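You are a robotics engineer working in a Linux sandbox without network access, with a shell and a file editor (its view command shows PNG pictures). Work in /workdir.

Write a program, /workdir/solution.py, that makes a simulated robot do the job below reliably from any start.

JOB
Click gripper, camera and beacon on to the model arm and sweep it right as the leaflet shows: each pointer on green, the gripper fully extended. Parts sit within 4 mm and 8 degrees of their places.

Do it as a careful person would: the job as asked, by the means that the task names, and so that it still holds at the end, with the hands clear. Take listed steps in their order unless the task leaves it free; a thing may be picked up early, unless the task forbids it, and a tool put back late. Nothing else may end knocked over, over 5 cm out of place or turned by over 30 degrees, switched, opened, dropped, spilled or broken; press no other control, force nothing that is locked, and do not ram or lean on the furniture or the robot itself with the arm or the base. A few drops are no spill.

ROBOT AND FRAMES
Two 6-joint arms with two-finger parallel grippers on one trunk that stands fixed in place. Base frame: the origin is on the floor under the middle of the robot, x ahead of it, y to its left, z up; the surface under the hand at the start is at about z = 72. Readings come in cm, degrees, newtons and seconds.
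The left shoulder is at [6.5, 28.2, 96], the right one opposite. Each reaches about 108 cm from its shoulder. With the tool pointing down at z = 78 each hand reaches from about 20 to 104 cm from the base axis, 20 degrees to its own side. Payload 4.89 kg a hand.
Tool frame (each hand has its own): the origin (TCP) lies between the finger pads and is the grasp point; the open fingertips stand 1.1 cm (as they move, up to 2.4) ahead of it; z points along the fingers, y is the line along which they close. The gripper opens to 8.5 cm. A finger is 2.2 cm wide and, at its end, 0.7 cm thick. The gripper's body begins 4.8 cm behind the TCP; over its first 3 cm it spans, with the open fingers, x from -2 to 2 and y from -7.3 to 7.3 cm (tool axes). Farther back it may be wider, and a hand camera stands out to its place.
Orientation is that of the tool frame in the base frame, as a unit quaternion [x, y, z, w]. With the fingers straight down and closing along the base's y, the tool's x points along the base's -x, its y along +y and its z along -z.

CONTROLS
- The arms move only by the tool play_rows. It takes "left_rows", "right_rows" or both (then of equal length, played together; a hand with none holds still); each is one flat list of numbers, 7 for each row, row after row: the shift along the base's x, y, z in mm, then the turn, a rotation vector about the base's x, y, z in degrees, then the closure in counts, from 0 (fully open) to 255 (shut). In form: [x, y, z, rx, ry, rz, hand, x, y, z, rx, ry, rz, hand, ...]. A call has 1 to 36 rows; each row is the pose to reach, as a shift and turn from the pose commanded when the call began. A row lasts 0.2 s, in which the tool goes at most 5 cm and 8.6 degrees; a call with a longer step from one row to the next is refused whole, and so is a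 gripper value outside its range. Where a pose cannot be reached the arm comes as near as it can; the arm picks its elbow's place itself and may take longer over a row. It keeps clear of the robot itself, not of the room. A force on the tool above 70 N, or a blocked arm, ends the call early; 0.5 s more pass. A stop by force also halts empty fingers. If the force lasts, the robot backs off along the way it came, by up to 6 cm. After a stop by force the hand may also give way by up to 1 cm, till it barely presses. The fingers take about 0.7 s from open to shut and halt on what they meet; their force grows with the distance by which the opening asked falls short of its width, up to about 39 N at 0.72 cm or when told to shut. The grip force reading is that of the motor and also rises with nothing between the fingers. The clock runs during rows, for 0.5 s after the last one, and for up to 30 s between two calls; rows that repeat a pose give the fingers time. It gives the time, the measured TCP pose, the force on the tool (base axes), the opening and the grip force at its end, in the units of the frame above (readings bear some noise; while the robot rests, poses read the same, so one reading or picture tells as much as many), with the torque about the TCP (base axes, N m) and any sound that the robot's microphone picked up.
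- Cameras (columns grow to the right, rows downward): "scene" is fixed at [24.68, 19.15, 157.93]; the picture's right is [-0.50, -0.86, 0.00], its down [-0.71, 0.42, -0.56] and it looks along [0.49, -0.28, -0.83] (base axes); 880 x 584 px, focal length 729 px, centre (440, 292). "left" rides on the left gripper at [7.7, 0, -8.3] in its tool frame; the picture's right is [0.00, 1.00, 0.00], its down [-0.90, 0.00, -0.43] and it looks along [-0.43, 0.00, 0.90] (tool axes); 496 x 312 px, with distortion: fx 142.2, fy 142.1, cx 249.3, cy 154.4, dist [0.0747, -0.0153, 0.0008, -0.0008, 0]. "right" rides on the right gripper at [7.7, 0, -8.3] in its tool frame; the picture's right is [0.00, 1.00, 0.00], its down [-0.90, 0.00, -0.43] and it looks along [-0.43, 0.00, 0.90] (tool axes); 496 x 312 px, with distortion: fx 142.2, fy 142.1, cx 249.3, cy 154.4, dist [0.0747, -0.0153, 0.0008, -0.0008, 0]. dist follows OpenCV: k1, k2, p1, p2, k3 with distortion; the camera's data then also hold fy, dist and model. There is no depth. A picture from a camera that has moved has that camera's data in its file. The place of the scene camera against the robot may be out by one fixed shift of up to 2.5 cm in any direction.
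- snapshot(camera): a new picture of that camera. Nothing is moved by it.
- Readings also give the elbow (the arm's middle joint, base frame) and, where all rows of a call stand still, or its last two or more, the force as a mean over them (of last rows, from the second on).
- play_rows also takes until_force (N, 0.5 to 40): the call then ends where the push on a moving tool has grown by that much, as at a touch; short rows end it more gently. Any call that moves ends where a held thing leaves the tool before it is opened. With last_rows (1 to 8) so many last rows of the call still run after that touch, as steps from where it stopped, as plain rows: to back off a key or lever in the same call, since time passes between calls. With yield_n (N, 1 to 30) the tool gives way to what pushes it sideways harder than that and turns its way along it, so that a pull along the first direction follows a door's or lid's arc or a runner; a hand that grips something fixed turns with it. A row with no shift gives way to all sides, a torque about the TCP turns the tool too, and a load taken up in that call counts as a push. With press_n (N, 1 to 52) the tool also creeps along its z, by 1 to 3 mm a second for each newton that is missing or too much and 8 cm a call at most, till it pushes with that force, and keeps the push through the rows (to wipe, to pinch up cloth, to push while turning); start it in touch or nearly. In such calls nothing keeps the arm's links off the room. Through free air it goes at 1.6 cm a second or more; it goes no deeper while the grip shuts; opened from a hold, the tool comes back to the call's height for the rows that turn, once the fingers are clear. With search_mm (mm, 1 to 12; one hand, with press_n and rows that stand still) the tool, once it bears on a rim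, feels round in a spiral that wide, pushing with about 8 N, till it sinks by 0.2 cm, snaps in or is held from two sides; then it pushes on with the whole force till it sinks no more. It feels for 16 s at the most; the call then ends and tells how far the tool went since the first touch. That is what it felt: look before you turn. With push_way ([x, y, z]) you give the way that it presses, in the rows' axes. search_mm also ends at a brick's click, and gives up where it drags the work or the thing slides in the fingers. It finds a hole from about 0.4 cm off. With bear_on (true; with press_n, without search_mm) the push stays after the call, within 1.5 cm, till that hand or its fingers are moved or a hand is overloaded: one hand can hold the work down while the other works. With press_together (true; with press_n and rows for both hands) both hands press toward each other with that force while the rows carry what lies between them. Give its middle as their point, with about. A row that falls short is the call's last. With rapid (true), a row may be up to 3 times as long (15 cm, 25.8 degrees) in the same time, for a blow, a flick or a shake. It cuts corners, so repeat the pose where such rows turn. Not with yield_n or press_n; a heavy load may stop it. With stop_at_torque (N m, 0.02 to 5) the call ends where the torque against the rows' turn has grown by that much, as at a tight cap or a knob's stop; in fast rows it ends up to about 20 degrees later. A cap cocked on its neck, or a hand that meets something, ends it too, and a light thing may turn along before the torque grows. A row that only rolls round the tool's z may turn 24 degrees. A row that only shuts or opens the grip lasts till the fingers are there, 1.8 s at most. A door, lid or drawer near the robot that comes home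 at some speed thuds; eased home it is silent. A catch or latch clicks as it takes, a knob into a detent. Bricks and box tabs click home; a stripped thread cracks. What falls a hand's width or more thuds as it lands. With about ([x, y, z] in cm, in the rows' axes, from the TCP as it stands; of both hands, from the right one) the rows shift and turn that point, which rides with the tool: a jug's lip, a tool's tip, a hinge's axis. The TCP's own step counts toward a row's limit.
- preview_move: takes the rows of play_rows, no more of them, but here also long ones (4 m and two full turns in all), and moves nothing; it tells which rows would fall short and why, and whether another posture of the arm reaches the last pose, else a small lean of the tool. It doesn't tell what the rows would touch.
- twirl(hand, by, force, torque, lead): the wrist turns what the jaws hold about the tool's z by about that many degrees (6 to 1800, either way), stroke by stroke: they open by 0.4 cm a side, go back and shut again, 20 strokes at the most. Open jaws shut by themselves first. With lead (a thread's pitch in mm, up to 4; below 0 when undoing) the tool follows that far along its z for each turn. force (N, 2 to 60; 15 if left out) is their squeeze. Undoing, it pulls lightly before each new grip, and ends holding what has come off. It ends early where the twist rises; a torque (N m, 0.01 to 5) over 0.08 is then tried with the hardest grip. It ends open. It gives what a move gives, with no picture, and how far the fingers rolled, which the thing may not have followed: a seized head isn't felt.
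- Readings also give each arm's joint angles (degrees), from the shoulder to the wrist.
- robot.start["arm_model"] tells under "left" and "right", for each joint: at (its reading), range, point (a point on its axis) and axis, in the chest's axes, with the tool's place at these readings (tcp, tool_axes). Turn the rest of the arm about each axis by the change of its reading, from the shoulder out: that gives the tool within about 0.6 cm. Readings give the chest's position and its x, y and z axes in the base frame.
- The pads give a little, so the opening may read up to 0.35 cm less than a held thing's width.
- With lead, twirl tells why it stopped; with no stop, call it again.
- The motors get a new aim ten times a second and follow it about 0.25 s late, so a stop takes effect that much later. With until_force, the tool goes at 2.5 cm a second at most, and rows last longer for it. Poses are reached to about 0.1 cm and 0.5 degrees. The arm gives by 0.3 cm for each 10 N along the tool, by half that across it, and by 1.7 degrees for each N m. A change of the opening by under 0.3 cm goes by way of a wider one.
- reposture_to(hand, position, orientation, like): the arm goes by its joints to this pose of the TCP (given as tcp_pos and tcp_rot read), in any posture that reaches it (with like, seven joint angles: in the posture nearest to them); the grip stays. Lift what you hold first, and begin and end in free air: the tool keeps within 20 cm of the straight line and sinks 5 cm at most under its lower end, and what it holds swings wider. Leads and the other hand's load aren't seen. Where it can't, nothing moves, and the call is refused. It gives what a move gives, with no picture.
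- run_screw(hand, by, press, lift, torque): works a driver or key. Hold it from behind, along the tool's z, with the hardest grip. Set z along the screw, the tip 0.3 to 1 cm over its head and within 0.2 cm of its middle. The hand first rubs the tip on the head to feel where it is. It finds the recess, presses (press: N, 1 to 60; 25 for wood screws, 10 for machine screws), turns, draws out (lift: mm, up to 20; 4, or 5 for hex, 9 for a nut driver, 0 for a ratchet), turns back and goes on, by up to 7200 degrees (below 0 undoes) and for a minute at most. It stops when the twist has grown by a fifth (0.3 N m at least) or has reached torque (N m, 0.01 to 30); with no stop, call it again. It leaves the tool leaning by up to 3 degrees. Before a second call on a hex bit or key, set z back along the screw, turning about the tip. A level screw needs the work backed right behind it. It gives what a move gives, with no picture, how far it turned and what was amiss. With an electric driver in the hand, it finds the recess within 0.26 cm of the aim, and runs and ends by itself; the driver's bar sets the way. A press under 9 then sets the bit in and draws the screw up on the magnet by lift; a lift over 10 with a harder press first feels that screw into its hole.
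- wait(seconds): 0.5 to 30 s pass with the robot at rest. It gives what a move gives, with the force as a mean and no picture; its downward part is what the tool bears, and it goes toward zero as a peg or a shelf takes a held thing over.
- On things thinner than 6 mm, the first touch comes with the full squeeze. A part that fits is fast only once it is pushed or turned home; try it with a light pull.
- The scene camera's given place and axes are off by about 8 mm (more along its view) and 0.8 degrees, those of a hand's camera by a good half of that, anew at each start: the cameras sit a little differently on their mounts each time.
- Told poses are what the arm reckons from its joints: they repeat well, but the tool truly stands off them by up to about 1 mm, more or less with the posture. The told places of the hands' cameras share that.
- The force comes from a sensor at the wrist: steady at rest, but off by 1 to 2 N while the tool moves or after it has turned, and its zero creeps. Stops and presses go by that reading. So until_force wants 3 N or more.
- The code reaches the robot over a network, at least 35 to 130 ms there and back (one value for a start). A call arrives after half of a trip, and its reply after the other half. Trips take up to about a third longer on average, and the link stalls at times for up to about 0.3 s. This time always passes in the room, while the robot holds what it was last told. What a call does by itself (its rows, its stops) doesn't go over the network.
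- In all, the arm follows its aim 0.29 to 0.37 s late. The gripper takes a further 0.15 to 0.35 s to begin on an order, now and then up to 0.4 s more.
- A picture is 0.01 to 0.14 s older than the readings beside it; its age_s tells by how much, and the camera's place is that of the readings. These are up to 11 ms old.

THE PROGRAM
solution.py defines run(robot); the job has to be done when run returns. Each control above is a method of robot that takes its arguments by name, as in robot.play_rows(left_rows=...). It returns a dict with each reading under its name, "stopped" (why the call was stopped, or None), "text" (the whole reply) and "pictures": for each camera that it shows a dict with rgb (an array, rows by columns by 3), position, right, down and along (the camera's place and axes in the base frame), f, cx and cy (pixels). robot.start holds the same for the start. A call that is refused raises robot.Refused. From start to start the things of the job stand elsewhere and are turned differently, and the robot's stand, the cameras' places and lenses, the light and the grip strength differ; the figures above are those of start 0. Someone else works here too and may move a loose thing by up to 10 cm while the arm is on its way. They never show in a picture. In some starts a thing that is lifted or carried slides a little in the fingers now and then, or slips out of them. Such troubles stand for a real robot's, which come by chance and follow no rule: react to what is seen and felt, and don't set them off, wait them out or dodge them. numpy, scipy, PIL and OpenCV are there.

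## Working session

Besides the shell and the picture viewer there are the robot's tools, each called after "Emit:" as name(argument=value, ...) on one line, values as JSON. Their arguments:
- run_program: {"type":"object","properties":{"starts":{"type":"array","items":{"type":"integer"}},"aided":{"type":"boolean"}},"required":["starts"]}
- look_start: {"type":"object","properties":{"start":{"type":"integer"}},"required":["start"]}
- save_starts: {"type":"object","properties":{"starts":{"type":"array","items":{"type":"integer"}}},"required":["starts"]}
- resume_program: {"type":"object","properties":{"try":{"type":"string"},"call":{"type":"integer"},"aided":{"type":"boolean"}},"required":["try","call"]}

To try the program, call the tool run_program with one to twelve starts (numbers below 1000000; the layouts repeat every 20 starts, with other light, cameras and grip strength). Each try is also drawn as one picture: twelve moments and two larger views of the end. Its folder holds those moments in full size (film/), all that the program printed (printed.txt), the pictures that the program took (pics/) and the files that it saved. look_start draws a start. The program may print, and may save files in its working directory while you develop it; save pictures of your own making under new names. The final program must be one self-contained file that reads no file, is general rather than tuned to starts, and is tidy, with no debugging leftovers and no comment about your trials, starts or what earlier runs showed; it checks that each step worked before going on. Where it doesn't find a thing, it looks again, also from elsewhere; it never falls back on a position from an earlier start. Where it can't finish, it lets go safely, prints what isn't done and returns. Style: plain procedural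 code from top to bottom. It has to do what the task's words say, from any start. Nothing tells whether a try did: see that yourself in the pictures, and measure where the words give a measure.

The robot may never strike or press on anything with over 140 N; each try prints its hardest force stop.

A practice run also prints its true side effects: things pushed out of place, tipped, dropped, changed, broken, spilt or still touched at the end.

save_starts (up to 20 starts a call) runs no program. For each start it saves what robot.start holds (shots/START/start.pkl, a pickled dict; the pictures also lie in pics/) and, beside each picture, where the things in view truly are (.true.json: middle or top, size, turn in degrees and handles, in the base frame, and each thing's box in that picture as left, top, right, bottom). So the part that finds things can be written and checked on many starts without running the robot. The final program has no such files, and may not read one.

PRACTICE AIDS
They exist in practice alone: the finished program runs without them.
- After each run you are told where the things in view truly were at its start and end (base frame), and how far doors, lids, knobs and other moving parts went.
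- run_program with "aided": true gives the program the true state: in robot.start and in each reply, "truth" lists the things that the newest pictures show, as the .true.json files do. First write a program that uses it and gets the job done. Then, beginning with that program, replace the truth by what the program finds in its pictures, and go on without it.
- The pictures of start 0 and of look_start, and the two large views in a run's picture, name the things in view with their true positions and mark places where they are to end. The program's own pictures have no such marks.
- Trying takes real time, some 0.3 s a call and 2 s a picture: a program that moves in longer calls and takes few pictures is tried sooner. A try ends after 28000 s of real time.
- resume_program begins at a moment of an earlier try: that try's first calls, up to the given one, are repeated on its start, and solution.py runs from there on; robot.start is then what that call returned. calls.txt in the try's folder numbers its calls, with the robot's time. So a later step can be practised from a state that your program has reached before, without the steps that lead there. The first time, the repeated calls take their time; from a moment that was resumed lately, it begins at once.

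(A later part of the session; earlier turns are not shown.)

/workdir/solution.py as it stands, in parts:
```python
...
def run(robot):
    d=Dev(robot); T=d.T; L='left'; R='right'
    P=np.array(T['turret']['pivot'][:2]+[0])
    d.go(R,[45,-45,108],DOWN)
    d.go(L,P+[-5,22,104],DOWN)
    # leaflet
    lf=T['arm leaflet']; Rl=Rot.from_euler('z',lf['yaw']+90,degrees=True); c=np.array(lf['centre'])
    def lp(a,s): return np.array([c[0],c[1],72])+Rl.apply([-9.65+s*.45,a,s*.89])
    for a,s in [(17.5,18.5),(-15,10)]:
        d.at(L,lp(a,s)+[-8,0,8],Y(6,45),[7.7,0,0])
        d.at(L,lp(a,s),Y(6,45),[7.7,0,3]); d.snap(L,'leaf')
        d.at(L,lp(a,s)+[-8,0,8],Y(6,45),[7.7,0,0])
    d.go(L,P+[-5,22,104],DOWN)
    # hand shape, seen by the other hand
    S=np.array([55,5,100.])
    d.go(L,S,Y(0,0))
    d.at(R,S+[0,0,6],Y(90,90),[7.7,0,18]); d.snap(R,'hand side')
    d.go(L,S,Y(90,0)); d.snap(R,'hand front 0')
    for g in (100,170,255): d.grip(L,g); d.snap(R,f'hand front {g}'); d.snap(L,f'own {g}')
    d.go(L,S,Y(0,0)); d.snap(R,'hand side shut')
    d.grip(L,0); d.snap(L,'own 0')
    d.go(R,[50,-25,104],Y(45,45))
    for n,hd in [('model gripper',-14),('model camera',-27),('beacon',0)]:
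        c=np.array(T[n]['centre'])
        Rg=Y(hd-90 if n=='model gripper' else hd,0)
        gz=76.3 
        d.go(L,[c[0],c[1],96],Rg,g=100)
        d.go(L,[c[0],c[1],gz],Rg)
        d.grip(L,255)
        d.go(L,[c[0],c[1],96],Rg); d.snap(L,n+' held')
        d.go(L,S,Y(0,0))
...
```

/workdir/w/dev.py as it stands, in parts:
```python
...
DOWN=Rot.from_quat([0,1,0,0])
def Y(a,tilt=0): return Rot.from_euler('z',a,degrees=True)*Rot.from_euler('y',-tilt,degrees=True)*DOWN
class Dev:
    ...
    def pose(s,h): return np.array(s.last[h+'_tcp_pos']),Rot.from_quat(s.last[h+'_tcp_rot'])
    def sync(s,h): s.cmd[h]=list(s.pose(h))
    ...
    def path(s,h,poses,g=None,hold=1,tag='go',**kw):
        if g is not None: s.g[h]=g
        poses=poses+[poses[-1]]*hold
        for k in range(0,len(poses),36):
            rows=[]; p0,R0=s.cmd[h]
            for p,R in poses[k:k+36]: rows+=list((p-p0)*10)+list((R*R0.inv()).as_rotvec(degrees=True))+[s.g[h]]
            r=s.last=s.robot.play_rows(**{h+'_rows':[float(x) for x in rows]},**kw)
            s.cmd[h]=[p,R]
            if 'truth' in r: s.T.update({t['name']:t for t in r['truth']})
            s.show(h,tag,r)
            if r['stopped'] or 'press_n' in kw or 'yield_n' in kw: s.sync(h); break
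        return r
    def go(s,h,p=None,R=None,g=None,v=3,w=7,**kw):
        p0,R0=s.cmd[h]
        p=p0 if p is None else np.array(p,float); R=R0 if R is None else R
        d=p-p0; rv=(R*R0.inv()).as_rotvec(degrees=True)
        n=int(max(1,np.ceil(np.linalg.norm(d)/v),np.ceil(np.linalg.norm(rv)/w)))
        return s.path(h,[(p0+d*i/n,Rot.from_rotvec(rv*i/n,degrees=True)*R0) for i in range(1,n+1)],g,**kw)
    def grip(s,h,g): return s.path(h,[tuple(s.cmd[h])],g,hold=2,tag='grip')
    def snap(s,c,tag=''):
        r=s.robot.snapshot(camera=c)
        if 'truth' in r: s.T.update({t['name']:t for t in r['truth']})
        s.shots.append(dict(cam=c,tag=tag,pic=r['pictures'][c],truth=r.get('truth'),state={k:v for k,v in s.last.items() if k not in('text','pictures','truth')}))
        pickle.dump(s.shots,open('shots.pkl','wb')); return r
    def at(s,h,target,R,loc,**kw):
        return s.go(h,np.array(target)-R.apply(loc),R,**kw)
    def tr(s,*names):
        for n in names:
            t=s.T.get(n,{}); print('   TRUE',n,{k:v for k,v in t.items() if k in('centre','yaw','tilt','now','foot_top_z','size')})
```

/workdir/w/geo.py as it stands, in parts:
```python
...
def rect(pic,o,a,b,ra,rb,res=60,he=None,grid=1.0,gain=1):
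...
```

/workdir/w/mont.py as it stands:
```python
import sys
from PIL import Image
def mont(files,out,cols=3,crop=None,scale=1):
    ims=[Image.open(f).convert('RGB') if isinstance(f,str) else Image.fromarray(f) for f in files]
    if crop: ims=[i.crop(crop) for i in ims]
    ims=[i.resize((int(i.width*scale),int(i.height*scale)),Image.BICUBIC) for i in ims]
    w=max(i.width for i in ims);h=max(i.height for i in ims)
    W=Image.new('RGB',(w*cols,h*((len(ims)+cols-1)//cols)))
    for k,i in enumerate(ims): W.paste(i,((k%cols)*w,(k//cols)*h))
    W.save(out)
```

View /workdir/w/a.png

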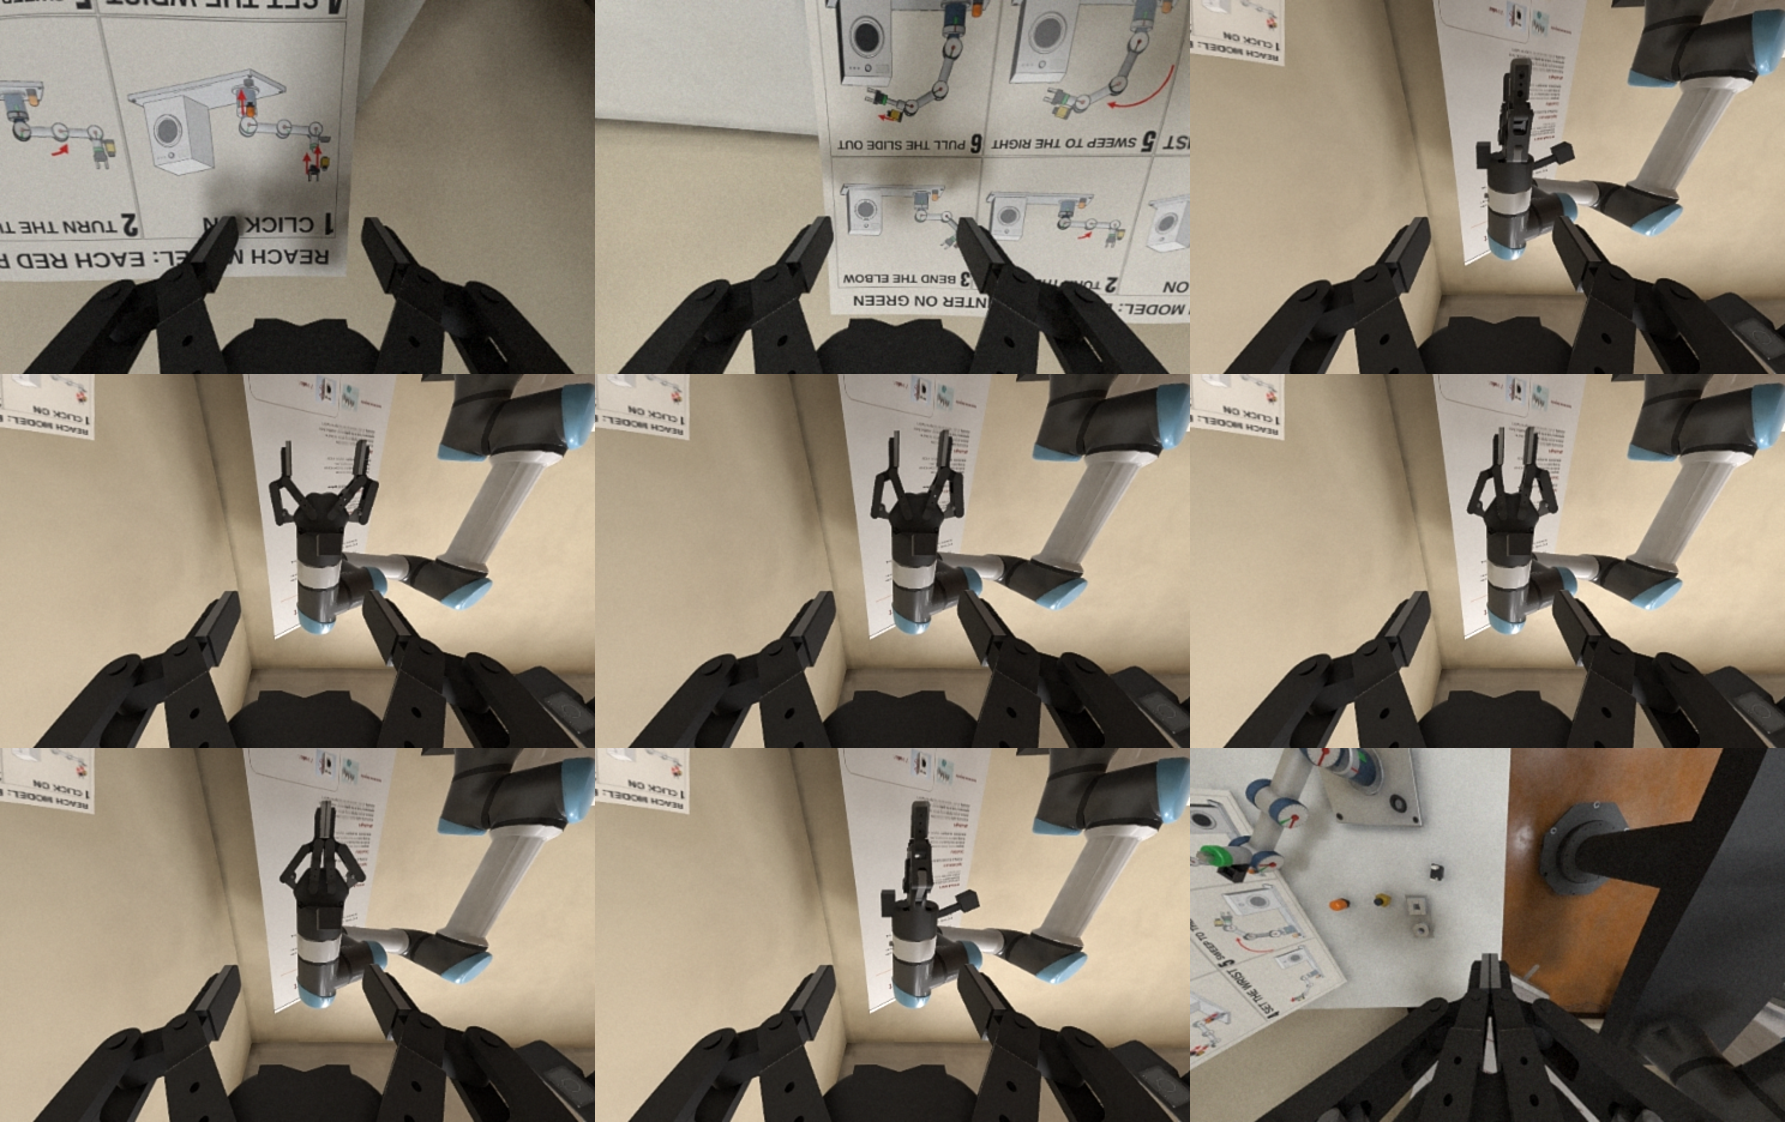

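```bash
cd /workdir/w; python3 -c "
from geo import *
from mont import *
S=pickle.load(open('../runs/004_start9/shots.pkl','rb'))
ims=[]
for i,ax in [(2,0),(10,0),(3,1),(4,1),(6,1),(8,1)]:
    s=S[i]['state'];p=np.array(s['left_tcp_pos']);R=Rot.from_quat(s['left_tcp_rot']).as_matrix()
    ims.append(rect(S[i]['pic'],p,R[:,ax],-R[:,2],(-12,12),(-4,32),22,grid=2,gain=.6))
mont(ims,'a.png',3)
a=S[1]['pic']['rgb'][::-1,::-1]; b=S[0]['pic']['rgb'][::-1,::-1]
mont([a[195:275,195:295],b[150:230,205:305],b[150:230,200:300]*0][:2],'b.png',2,None,8)
"
```

```text
(no output)
```

View /workdir/w/a.png

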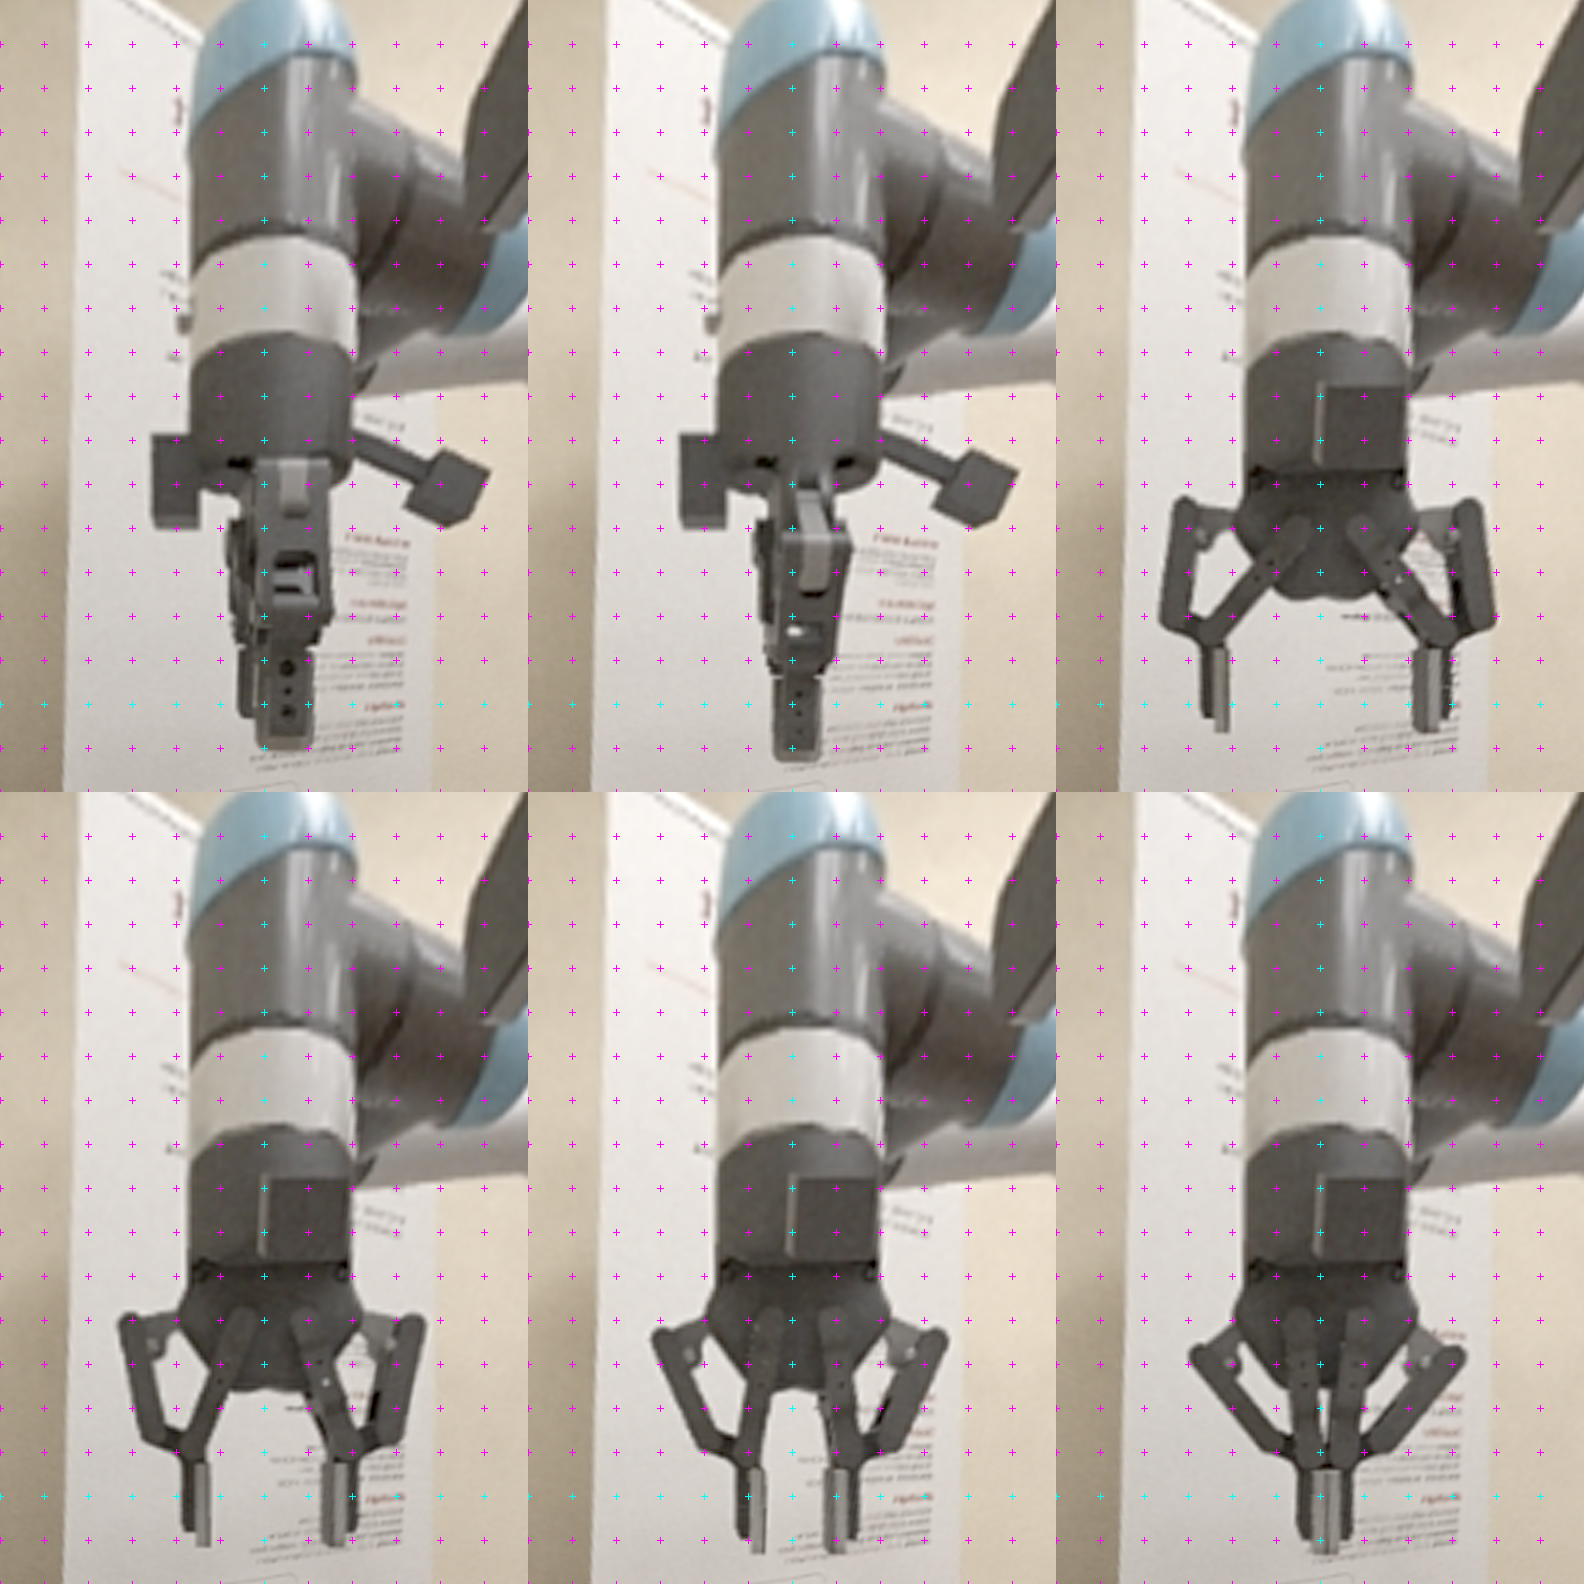

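View /workdir/w/b.png

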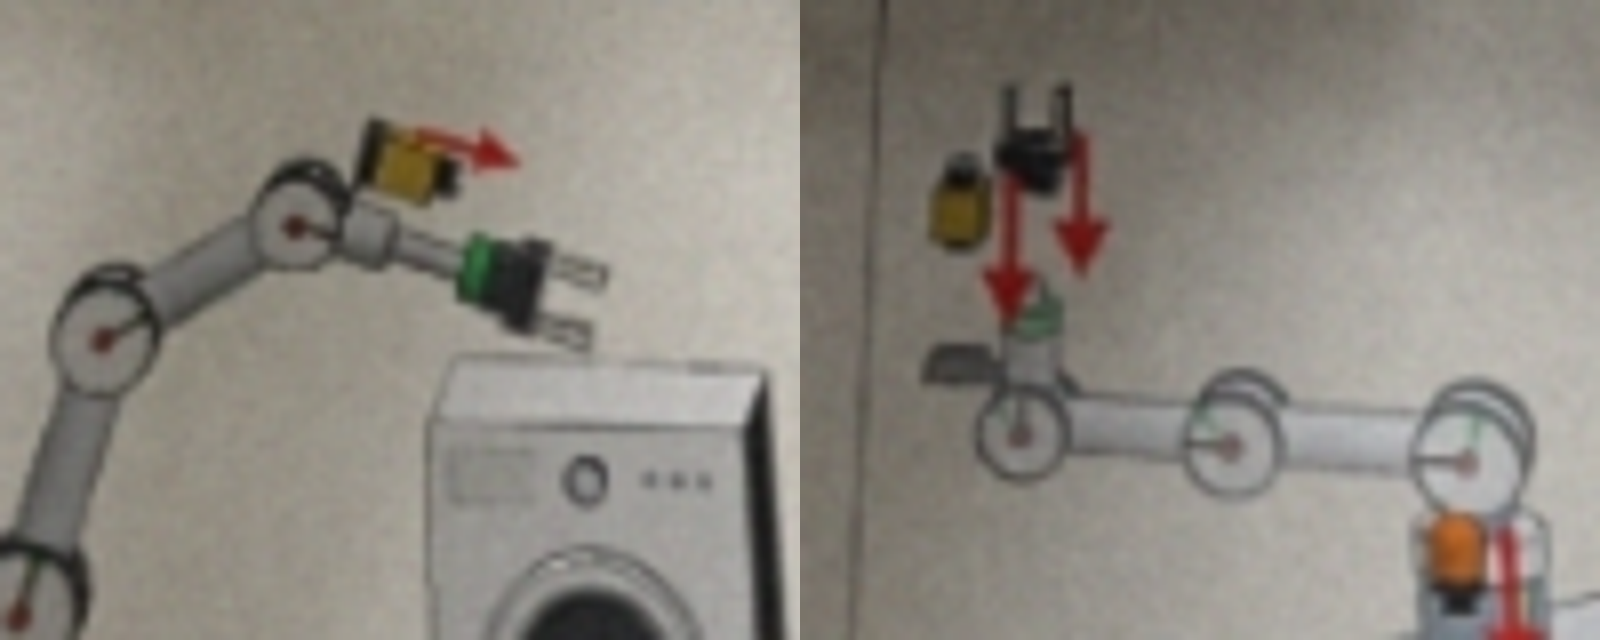

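```bash
cd /workdir; python3 - <<'E'
s=open('w/dev.py').read()
s=s.replace("""            if r['stopped'] or""","""            if np.linalg.norm(s.pose(h)[0]-p)>.3 and np.linalg.norm(r[h+'_ft_force'])<6 and not r['stopped']: print('SHORT'); s.sync(h); break
            if r['stopped'] or""")
open('w/dev.py','w').write(s)
s=open('solution.py').read()
a=s.index("    for a,s in [(17.5"); b=s.index("    for n,hd in")
s=s[:a]+"""    for a,s in [(17.7,18.),(4.0,18.7),(-12.3,10.5)]:
        d.at(L,lp(a,s)+[-8,0,8],Y(-10,65),[7.7,0,0])
        d.at(L,lp(a,s),Y(-10,65),[6.5,0,0]); d.snap(L,'leaf')
        d.at(L,lp(a,s)+[-8,0,8],Y(-10,65),[7.7,0,0])
    d.go(L,P+[-5,22,104],DOWN)
    S=np.array([55,5,100.])
    d.go(R,[50,-25,104],Y(45,45))
"""+s[b:]
open('solution.py','w').write(s)
E
```

```text
(no output)
```

Emit:
run_program(starts=[9], aided=true)

```text
start 9: the program ran to its end; ended at 166 s after 85 calls; force stops 0; side effects: none; picture: runs/005_start9/film.png
truly, at the start (base frame, cm): beacon middle [84.1, 8.8, 73.9], turned 59.0 degrees; model gripper middle [62.8, 1.7, 74.2], turned -14.0 degrees; model camera middle [75.1, 7.7, 73.9], turned 153.0 degrees; turret middle [72.5, -13.7, 81.0], turned to -45.0 degrees (shut -45.0, open 0.0); parts block middle [68.5, 12.3, 72.6], turned -90.0 degrees; upper arm middle [77.8, -8.4, 82.5], turned to -90.0 degrees (shut -90.0, open 45.0); slide middle [85.2, -1.0, 86.9], slid to -0.0 (shut 0.0, open 3.0); wrist middle [85.8, -0.4, 84.7], turned to 90.0 degrees (shut -30.0, open 90.0); forearm middle [84.0, -2.2, 82.5], turned to -0.0 degrees (shut 0.0, open 110.0); arm leaflet middle [103.2, 11.6, 85.3], turned -84.0 degrees
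truly, at the end (base frame, cm): beacon middle [84.2, 8.9, 73.9], turned 59.0 degrees; model gripper middle [62.8, 1.7, 74.2], turned -14.0 degrees; model camera middle [78.5, 9.4, 73.0], turned 104.0 degrees; slide middle [85.9, 0.9, 86.5], slid to 0.0 (shut 0.0, open 3.0); wrist middle [85.8, 0.8, 84.2], turned to 65.6 degrees (shut -30.0, open 90.0); forearm middle [83.5, -1.7, 82.5], turned to -0.0 degrees (shut 0.0, open 110.0); turret middle [72.5, -13.7, 81.0], turned to -42.5 degrees (shut -45.0, open 0.0); upper arm middle [77.6, -8.2, 82.5], turned to -90.0 degrees (shut -90.0, open 45.0); arm leaflet middle [105.1, 11.4, 85.3], turned -83.0 degrees; parts block middle [68.5, 12.3, 72.6], turned -90.0 degrees
truly, parts that move: turret turns from -45 (shut) to 0 (open) degrees: -45 at the start, -45 to -37.5 on the way, -42.5 at the end; upper arm turns from -90 (shut) to 45 (open) degrees: -90 at the start, -90 to -90 on the way, -90 at the end; slide slides from 0 (shut) to 30 (open) mm: -0 at the start, -0 to -0 on the way, 0 at the end; wrist turns from -30 (shut) to 90 (open) degrees: 90 at the start, 62 to 90 on the way, 65.6 at the end; forearm turns from 0 (shut) to 110 (open) degrees: -0 at the start, -0 to -0 on the way, -0 at the end
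.04] dr=[ 0.   0.3 -0.2] F=[0.5, 0.6, -0.1] M=[-0.07, 0.06, 0.0] op=2.12 gf=24.6 stop=None {}
go left t=130.6 p=[84.03  8.8  96.04] dp=[-0.07  0.    0.04] dr=[ 0.   0.3 -0.2] F=[0.3, 0.2, 0.1] M=[-0.02, 0.03, -0.01] op=2.12 gf=25.1 stop=None {}
go left t=133.6 p=[ 55.01   5.04 100.03] dp=[0.01 0.04 0.03] dr=[ 0.   0.3 -0.1] F=[0.1, 0.5, 0.1] M=[-0.05, 0.0, -0.01] op=2.12 gf=24.5 stop=None {}
go right t=134.9 p=[62.67 -6.03 97.33] dp=[-0.03 -0.01  0.  ] dr=[-0.1 -0.2  0. ] F=[1.2, -1.4, -3.8] M=[0.61, 0.03, 0.22] op=8.53 gf=0.1 stop=None {}
go right t=136.8 p=[62.63  6.54 97.24] dp=[-0.07  0.06  0.  ] dr=[-0.1  0.  -0. ] F=[1.2, -1.3, -3.9] M=[0.61, 0.02, 0.21] op=8.53 gf=0.1 stop=None {}
go right t=138.9 p=[62.67 -5.95 97.35] dp=[-0.03  0.07  0.02] dr=[ 0.  0. -0.] F=[1.0, -1.0, -3.7] M=[0.55, 0.02, 0.18] op=8.53 gf=0.0 stop=None {}
go left t=142.4 p=[55.02  5.03 99.99] dp=[ 0.02  0.03 -0.01] dr=[0.3 0.2 0.2] F=[-0.8, 3.0, 3.8] M=[-0.39, -0.1, 0.09] op=2.12 gf=24.9 stop=None {}
go right t=144.3 p=[62.61  6.46 97.27] dp=[-0.09 -0.02  0.03] dr=[-0.1  0.  -0. ] F=[1.3, -1.6, -3.5] M=[0.57, 0.02, 0.22] op=8.53 gf=0.1 stop=None {}
go right t=146.3 p=[62.66 -6.02 97.39] dp=[-0.04 -0.    0.06] dr=[ 0.2 -0.1 -0.1] F=[1.0, -0.9, -3.5] M=[0.55, 0.03, 0.17] op=8.53 gf=0.0 stop=None {}
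go left t=149.7 p=[ 55.01   5.03 100.06] dp=[0.01 0.03 0.06] dr=[ 0.1 -0.   0.2] F=[0.2, 3.3, 0.3] M=[-0.01, 0.02, -0.03] op=2.12 gf=25.2 stop=None {}
go right t=151.0 p=[62.68 -9.97 99.83] dp=[-0.02  0.05  0.  ] dr=[ 0.  0. -0.] F=[1.0, -1.0, -3.7] M=[0.58, 0.05, 0.17] op=8.53 gf=0.0 stop=None {}
go right t=152.9 p=[61.4   2.44 98.68] dp=[-0.1  -0.03  0.03] dr=[-0.1  0.  -0. ] F=[0.7, -2.1, -3.6] M=[0.59, 0.01, 0.14] op=8.53 gf=0.1 stop=None {}
go right t=154.9 p=[62.67 -9.99 99.88] dp=[-0.03  0.03  0.05] dr=[ 0.  -0.1 -0.1] F=[1.0, -1.3, -3.6] M=[0.56, 0.02, 0.19] op=8.53 gf=0.0 stop=None {}
go left t=159.2 p=[84.11  8.81 95.97] dp=[ 0.01  0.01 -0.03] dr=[ 0.2  0.1 -0.2] F=[-0.5, 0.3, 0.1] M=[-0.03, -0.08, -0.02] op=2.12 gf=24.9 stop=None {}
go left t=162.1 p=[84.12  8.84 76.42] dp=[0.02 0.04 0.07] dr=[ 0.1  0.  -0.2] F=[0.0, 0.5, 0.1] M=[-0.06, 0.01, 0.0] op=2.12 gf=24.6 stop=None {}
grip left t=164.0 p=[84.12  8.81 76.32] dp=[ 0.02  0.01 -0.03] dr=[ 0.1  0.  -0.2] F=[0.5, 0.3, 0.3] M=[-0.03, 0.05, -0.01] op=5.21 gf=0.0 stop=None {}
go left t=166.3 p=[84.08  8.85 96.01] dp=[-0.02  0.05  0.01] dr=[ 0.1  0.  -0.2] F=[-0.4, 0.8, -0.3] M=[-0.11, -0.07, -0.01] op=5.21 gf=0.1 stop=None {}
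```

```bash
cd /workdir/w; grep -n "grip" ../runs/005_start9/printed.txt | cut -c1-170; python3 -c "
from geo import *
from mont import *
S=pickle.load(open('../runs/005_start9/shots.pkl','rb'))
print([(i,s['tag']) for i,s in enumerate(S)])
for s in S: print(s['tag'],[(t['centre'],t['yaw'],t['tilt']) for t in s['truth'] if t['name']=='model camera'])
mont([S[i]['pic']['rgb'][::-1,::-1] for i in [0,1,2]],'b.png',3,(160,130,340,312),3.2)
ims=[]
for i in [4,5,8,9,12,13]:
    s=S[i]['state'];p=np.array(s['left_tcp_pos']);R=Rot.from_quat(s['left_tcp_rot']).as_matrix()
    ims.append(rect(S[i]['pic'],p-[0,0,4.3],[1,0,0],[0,0,1],(-3,3),(-1,6),80,gain=.5))
mont(ims,'a.png',3)
mont([(255*(S[i]['pic']['rgb']/255)**.5).astype('uint8') for i in [6,10,14]],'c.png',3,(160,0,340,182),3.2)
"
```

```text
16:grip left t=37.2 p=[62.79  1.7  76.29] dp=[-0.01  0.   -0.01] dr=[-0.1  0.1  0.1] F=[-1.0, 3.6, 4.3] M=[-0.47, -0.09, 0.1] op=2.21 gf=24.2 stop=None {}
31:grip left t=75.3 p=[62.83  1.68 76.37] dp=[ 0.03 -0.02  0.02] dr=[ 0.   0.  -0.3] F=[-0.8, 3.1, 4.6] M=[-0.4, -0.08, 0.1] op=5.21 gf=0.0 stop=None {}
35:grip left t=84.9 p=[75.13  7.68 76.31] dp=[ 0.03 -0.02  0.01] dr=[-0.3  0.2 -0.2] F=[-0.2, 1.1, 1.4] M=[-0.15, -0.03, 0.03] op=1.99 gf=24.6 stop=None {}
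50:grip left t=120.1 p=[75.11  7.71 76.37] dp=[0.   0.   0.01] dr=[0. 0. 0.] F=[-0.3, 1.3, 1.7] M=[-0.16, -0.03, 0.04] op=5.25 gf=0.1 stop=None {}
54:grip left t=128.3 p=[84.07  8.79 76.34] dp=[-0.03 -0.01  0.04] dr=[ 0.   0.3 -0.2] F=[0.5, 0.6, -0.1] M=[-0.07, 0.06, 0.0] op=2.12 gf=24.6 stop=None {}
69:grip left t=164.0 p=[84.12  8.81 76.32] dp=[ 0.02  0.01 -0.03] dr=[ 0.1  0.  -0.2] F=[0.5, 0.3, 0.3] M=[-0.03, 0.05, -0.01] op=5.21 gf=0.0 stop=None {}
[(0, 'leaf'), (1, 'leaf'), (2, 'leaf'), (3, 'model gripper held'), (4, 'model gripper a'), (5, 'model gripper b'), (6, 'model gripper under'), (7, 'model camera held'), (8, 'model camera a'), (9, 'model camera b'), (10, 'model camera under'), (11, 'beacon held'), (12, 'beacon a'), (13, 'beacon b'), (14, 'beacon under')]
leaf [([75.1, 7.7, 73.9], 153.0, 0)]
leaf [([75.1, 7.7, 73.9], 153.0, 0)]
leaf [([75.1, 7.7, 73.9], 153.0, 0)]
model gripper held [([75.1, 7.7, 73.9], 153.0, 0)]
model gripper a [([75.1, 7.7, 73.9], 153.0, 0)]
model gripper b [([75.1, 7.7, 73.9], 153.0, 0)]
model gripper under [([75.1, 7.7, 73.9], 153.0, 0)]
model camera held [([75.1, 7.7, 93.6], 153.0, 0)]
model camera a [([55.0, 5.0, 97.6], 180.0, 0)]
model camera b [([55.0, 5.1, 97.6], 90.0, 0)]
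model camera under [([55.0, 2.7, 99.5], 90.0, 80)]
beacon held [([78.5, 9.4, 73.0], 104.0, 90)]
beacon a [([78.5, 9.4, 73.0], 104.0, 90)]
beacon b [([78.5, 9.4, 73.0], 104.0, 90)]
beacon under [([78.5, 9.4, 73.0], 104.0, 90)]
```

View /workdir/w/a.png

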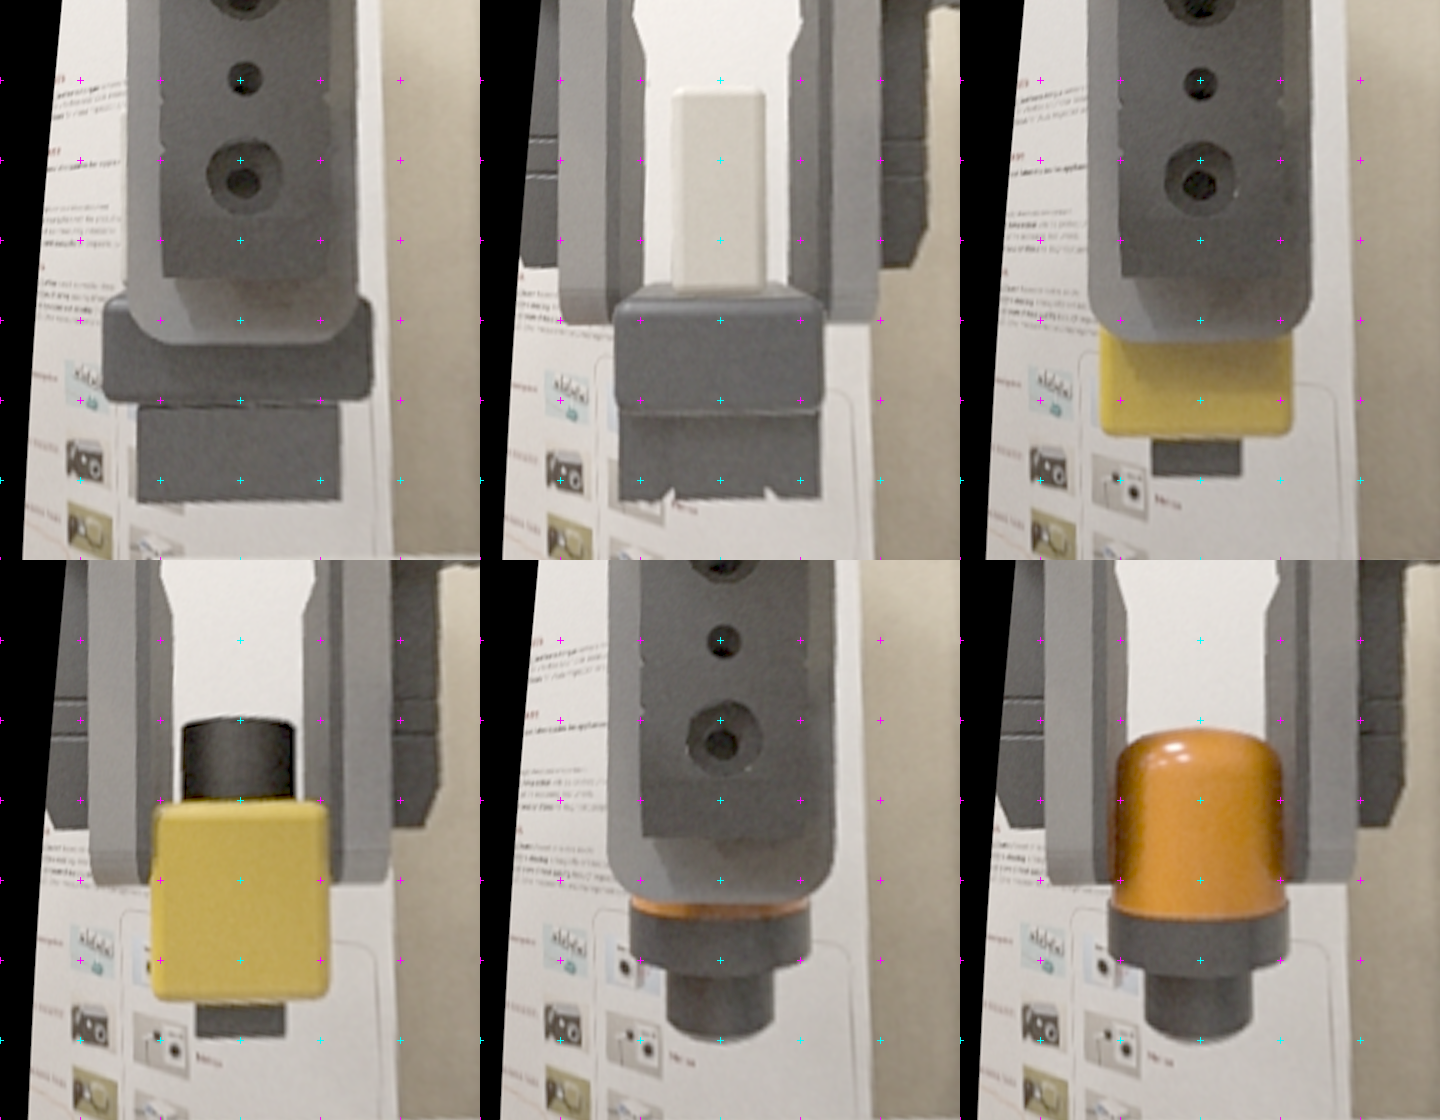

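View /workdir/w/b.png

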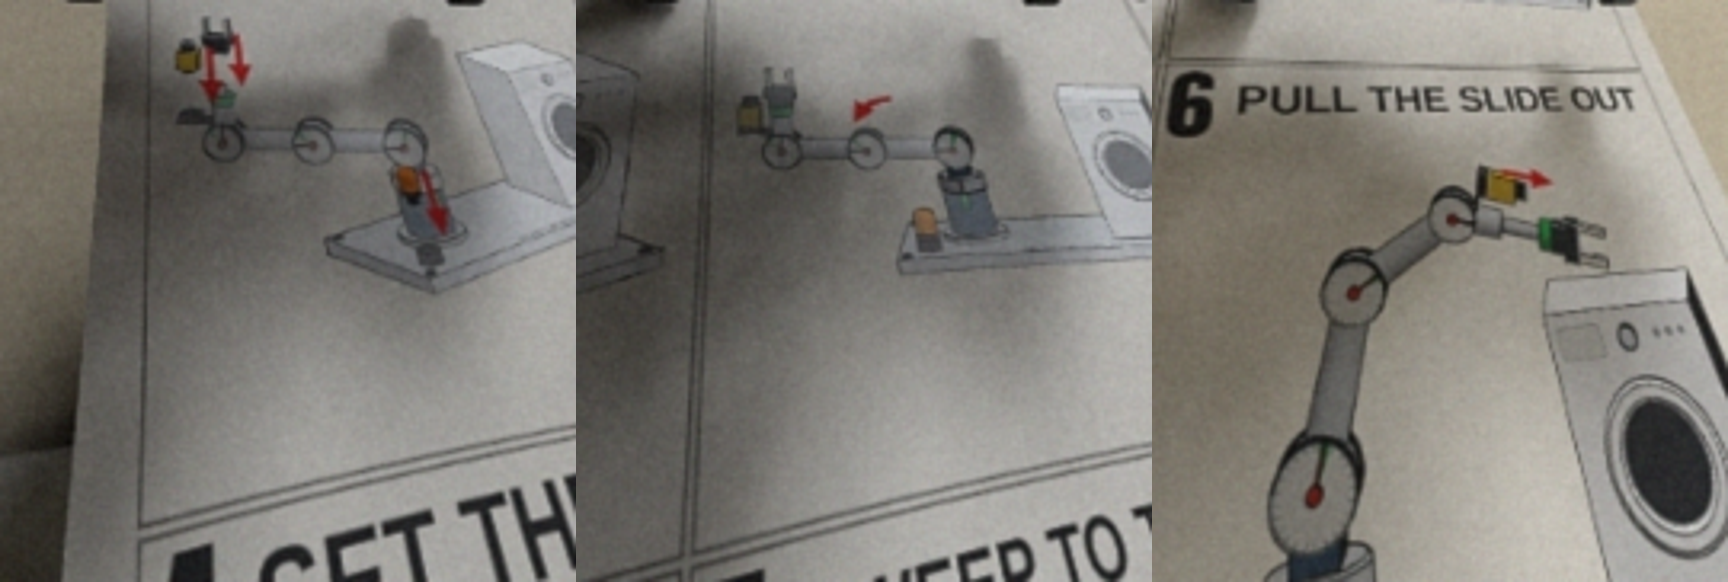

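View /workdir/w/c.png

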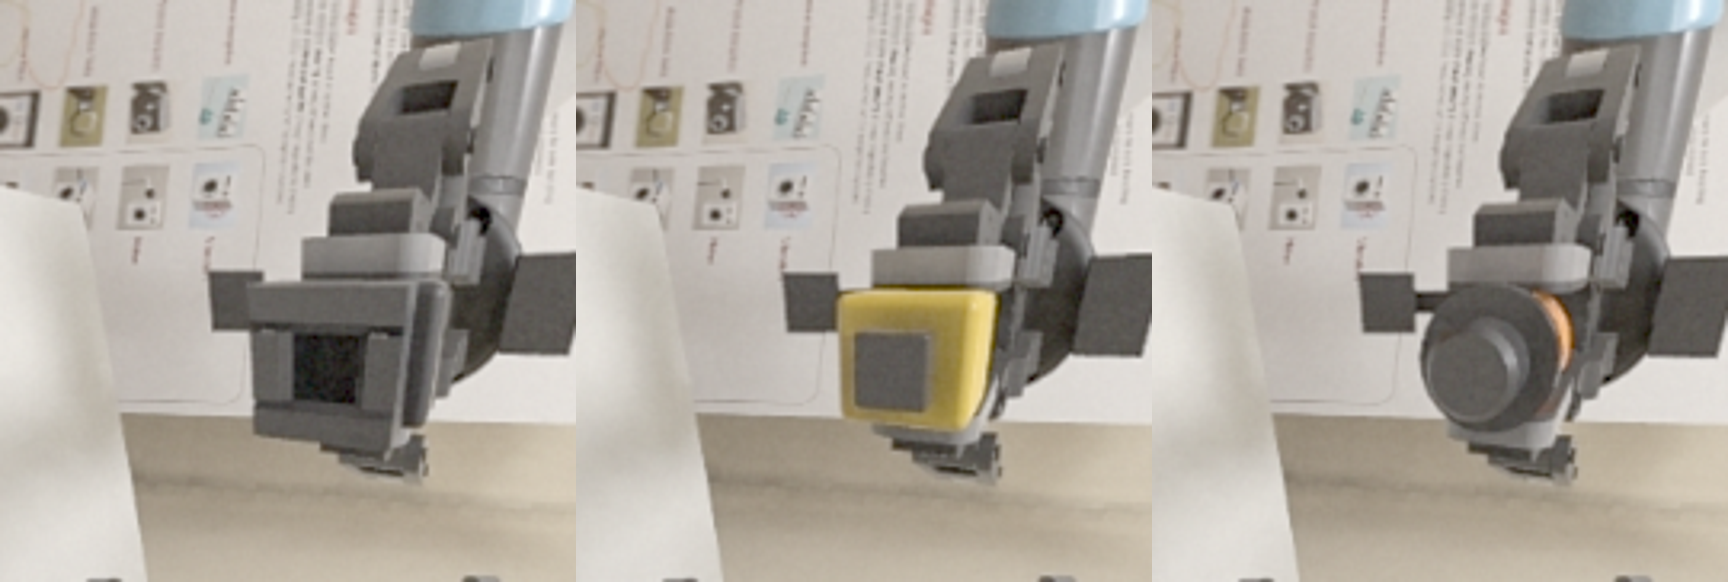

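```bash
cd /workdir/w; sed -n 35,53p ../runs/005_start9/printed.txt | cut -c1-190; grep -c . ../runs/005_start9/calls.txt; ls ../runs/005_start9/film
```

```text
grip left t=84.9 p=[75.13  7.68 76.31] dp=[ 0.03 -0.02  0.01] dr=[-0.3  0.2 -0.2] F=[-0.2, 1.1, 1.4] M=[-0.15, -0.03, 0.03] op=1.99 gf=24.6 stop=None {}
go left t=87.2 p=[75.09  7.66 96.04] dp=[-0.01 -0.04  0.04] dr=[-0.3  0.2 -0.2] F=[-0.5, 1.8, 0.8] M=[-0.23, -0.06, 0.02] op=1.99 gf=25.0 stop=None {}
go left t=89.6 p=[ 54.98   4.97 100.02] dp=[-0.02 -0.03  0.02] dr=[ 0.2  0.  -0.1] F=[0.4, 0.5, 0.1] M=[-0.05, 0.05, -0.01] op=1.99 gf=24.8 stop=None {}
go right t=90.9 p=[62.66 -6.   97.33] dp=[-0.04  0.02  0.  ] dr=[-0.1 -0.2  0. ] F=[0.7, -2.0, -3.5] M=[0.58, 0.01, 0.15] op=8.53 gf=0.1 stop=None {}
go right t=92.8 p=[62.68  6.49 97.2 ] dp=[-0.02  0.01 -0.04] dr=[-0.1  0.  -0. ] F=[1.2, -1.4, -3.8] M=[0.6, 0.01, 0.2] op=8.53 gf=0.1 stop=None {}
go right t=94.8 p=[62.7  -6.01 97.34] dp=[0.   0.01 0.01] dr=[ 0.  -0.2  0. ] F=[0.7, -1.1, -3.4] M=[0.54, 0.02, 0.14] op=8.53 gf=0.0 stop=None {}
go left t=98.3 p=[ 55.     4.99 100.03] dp=[ 0.   -0.01  0.03] dr=[-0.1 -0.1  0.1] F=[-0.8, 3.2, 3.8] M=[-0.43, -0.09, 0.08] op=1.99 gf=24.7 stop=None {}
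go right t=100.2 p=[62.71  6.52 97.26] dp=[0.01 0.04 0.02] dr=[-0.1  0.  -0. ] F=[1.2, -1.5, -3.9] M=[0.61, 0.03, 0.2] op=8.53 gf=0.0 stop=None {}
go right t=102.2 p=[62.7  -6.06 97.31] dp=[ 0.   -0.04 -0.02] dr=[ 0.1 -0.2  0. ] F=[1.0, -0.9, -3.5] M=[0.56, 0.04, 0.19] op=8.53 gf=0.0 stop=None {}
go left t=105.6 p=[ 55.     5.02 100.03] dp=[0.   0.02 0.03] dr=[ 0.1 -0.1  0.1] F=[-0.3, 3.5, 0.4] M=[0.01, 0.0, 0.03] op=1.99 gf=24.5 stop=None {}
go right t=106.9 p=[ 62.69 -10.01  99.84] dp=[-0.01  0.01  0.01] dr=[ 0.  0. -0.] F=[1.0, -1.7, -4.4] M=[0.72, 0.03, 0.18] op=8.53 gf=0.0 stop=None {}
go right t=108.8 p=[61.45  2.44 98.68] dp=[-0.05 -0.03  0.03] dr=[-0.1  0.  -0. ] F=[0.4, -2.2, -4.0] M=[0.65, -0.02, 0.11] op=8.53 gf=0.2 stop=None {}
go right t=110.8 p=[ 62.66 -10.02  99.89] dp=[-0.04 -0.    0.06] dr=[ 0.  -0.2  0. ] F=[1.1, -1.1, -4.1] M=[0.62, 0.05, 0.19] op=8.53 gf=0.0 stop=None {}
go left t=114.7 p=[75.11  7.71 95.99] dp=[ 0.01  0.01 -0.01] dr=[-0.1 -0.3 -0.1] F=[-0.5, 1.3, 1.1] M=[-0.17, -0.07, 0.02] op=1.99 gf=24.3 stop=None {}
go left t=118.0 p=[75.11  7.71 76.36] dp=[0.01 0.01 0.01] dr=[-0.2 -0.2 -0.1] F=[-0.5, 1.5, 1.8] M=[-0.19, -0.07, 0.04] op=0.0 gf=20.3 stop=stopped in row 11 (left hand): the held thing left
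grip left t=120.1 p=[75.11  7.71 76.37] dp=[0.   0.   0.01] dr=[0. 0. 0.] F=[-0.3, 1.3, 1.7] M=[-0.16, -0.03, 0.04] op=5.25 gf=0.1 stop=None {}
go left t=122.4 p=[75.12  7.67 96.01] dp=[ 0.02 -0.03  0.01] dr=[0.  0.1 0. ] F=[-0.4, 1.3, 1.1] M=[-0.17, -0.05, 0.01] op=5.25 gf=0.0 stop=None {}
go left t=124.1 p=[84.13  8.82 96.02] dp=[0.03 0.02 0.02] dr=[-0.   0.3 -0.1] F=[-0.2, 0.4, -0.2] M=[-0.06, -0.05, -0.01] op=5.25 gf=0.0 stop=None {}
go left t=126.4 p=[84.06  8.79 76.35] dp=[-0.04 -0.01  0.05] dr=[ 0.   0.3 -0.2] F=[0.2, 0.5, 0.3] M=[-0.06, 0.03, 0.0] op=5.25 gf=0.1 stop=None {}
85
00_0s.png
01_10s.png
02_29s.png
03_44s.png
04_55s.png
05_67s.png
06_87s.png
07_98s.png
08_115s.png
09_131s.png
10_155s.png
11_166s.png
```

```bash
cd /workdir; cat > solution.py <<'E'
import sys; sys.path.insert(0,'/workdir/w')
from dev import *
def run(robot):
    d=Dev(robot); T=d.T; L='left'; R='right'
    P=np.array(T['turret']['pivot'][:2]+[0]); u=np.array([1,1,0])/2**.5; Z=np.array([0,0,1.])
    d.go(R,[45,-45,108],DOWN)
    def pick(n,hd,tilt,gz,depth):
        c=np.array(T[n]['centre']); c[2]=72+gz
        d.at(L,c+20*Z,Y(hd,tilt),[0,0,depth],g=100)
        d.at(L,c,Y(hd,tilt),[0,0,depth]); d.grip(L,255); d.snap(L,n+' shut')
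        d.at(L,c+22*Z,Y(hd,tilt),[0,0,depth]); d.snap(L,n+' held'); d.tr(n)
    def place(n,foot,hd,tilt,gz,depth):
        c=foot+gz*Z; Rr=Y(hd,tilt)
        d.at(L,c+8*Z,Rr,[0,0,depth])
        d.at(L,c+1.8*Z,Rr,[0,0,depth]); d.snap(L,n+' hover'); d.tr(n)
        for dz in [1.2,.9,.7,.5,.4,.3,.2,.1,0,-.1,-.2,-.3,-.4,-.5,-.6,-.7]:
            r=d.at(L,c+dz*Z,Rr,[0,0,depth],tag=f'dz={dz}')
            if dz==1.2: F0=np.array(r['left_ft_force'])
            if 'lick' in r['text']: print(r['text'])
            d.tr(n,'wrist')
            if r['left_ft_force'][2]-F0[2]>16: break
        d.snap(L,n+' in'); d.tr(n,'wrist','turret','forearm','upper arm')
        d.go(L,d.cmd[L][0]+.3*Z)
        d.grip(L,130); d.go(L,d.cmd[L][0]+10*Z); d.snap(L,n+' done'); d.tr(n,'wrist','turret','forearm','upper arm')
    pick('model gripper',27,20,1.6,1.4)
    place('model gripper',P+18*u+87.2*Z,-45,20,1.6,1.4)
    pick('model camera',-16+90,5,1.9,1.3)
    place('model camera',P+20.9*u+84.7*Z,45,5,1.9,1.3)
E
```

```text
(no output)
```

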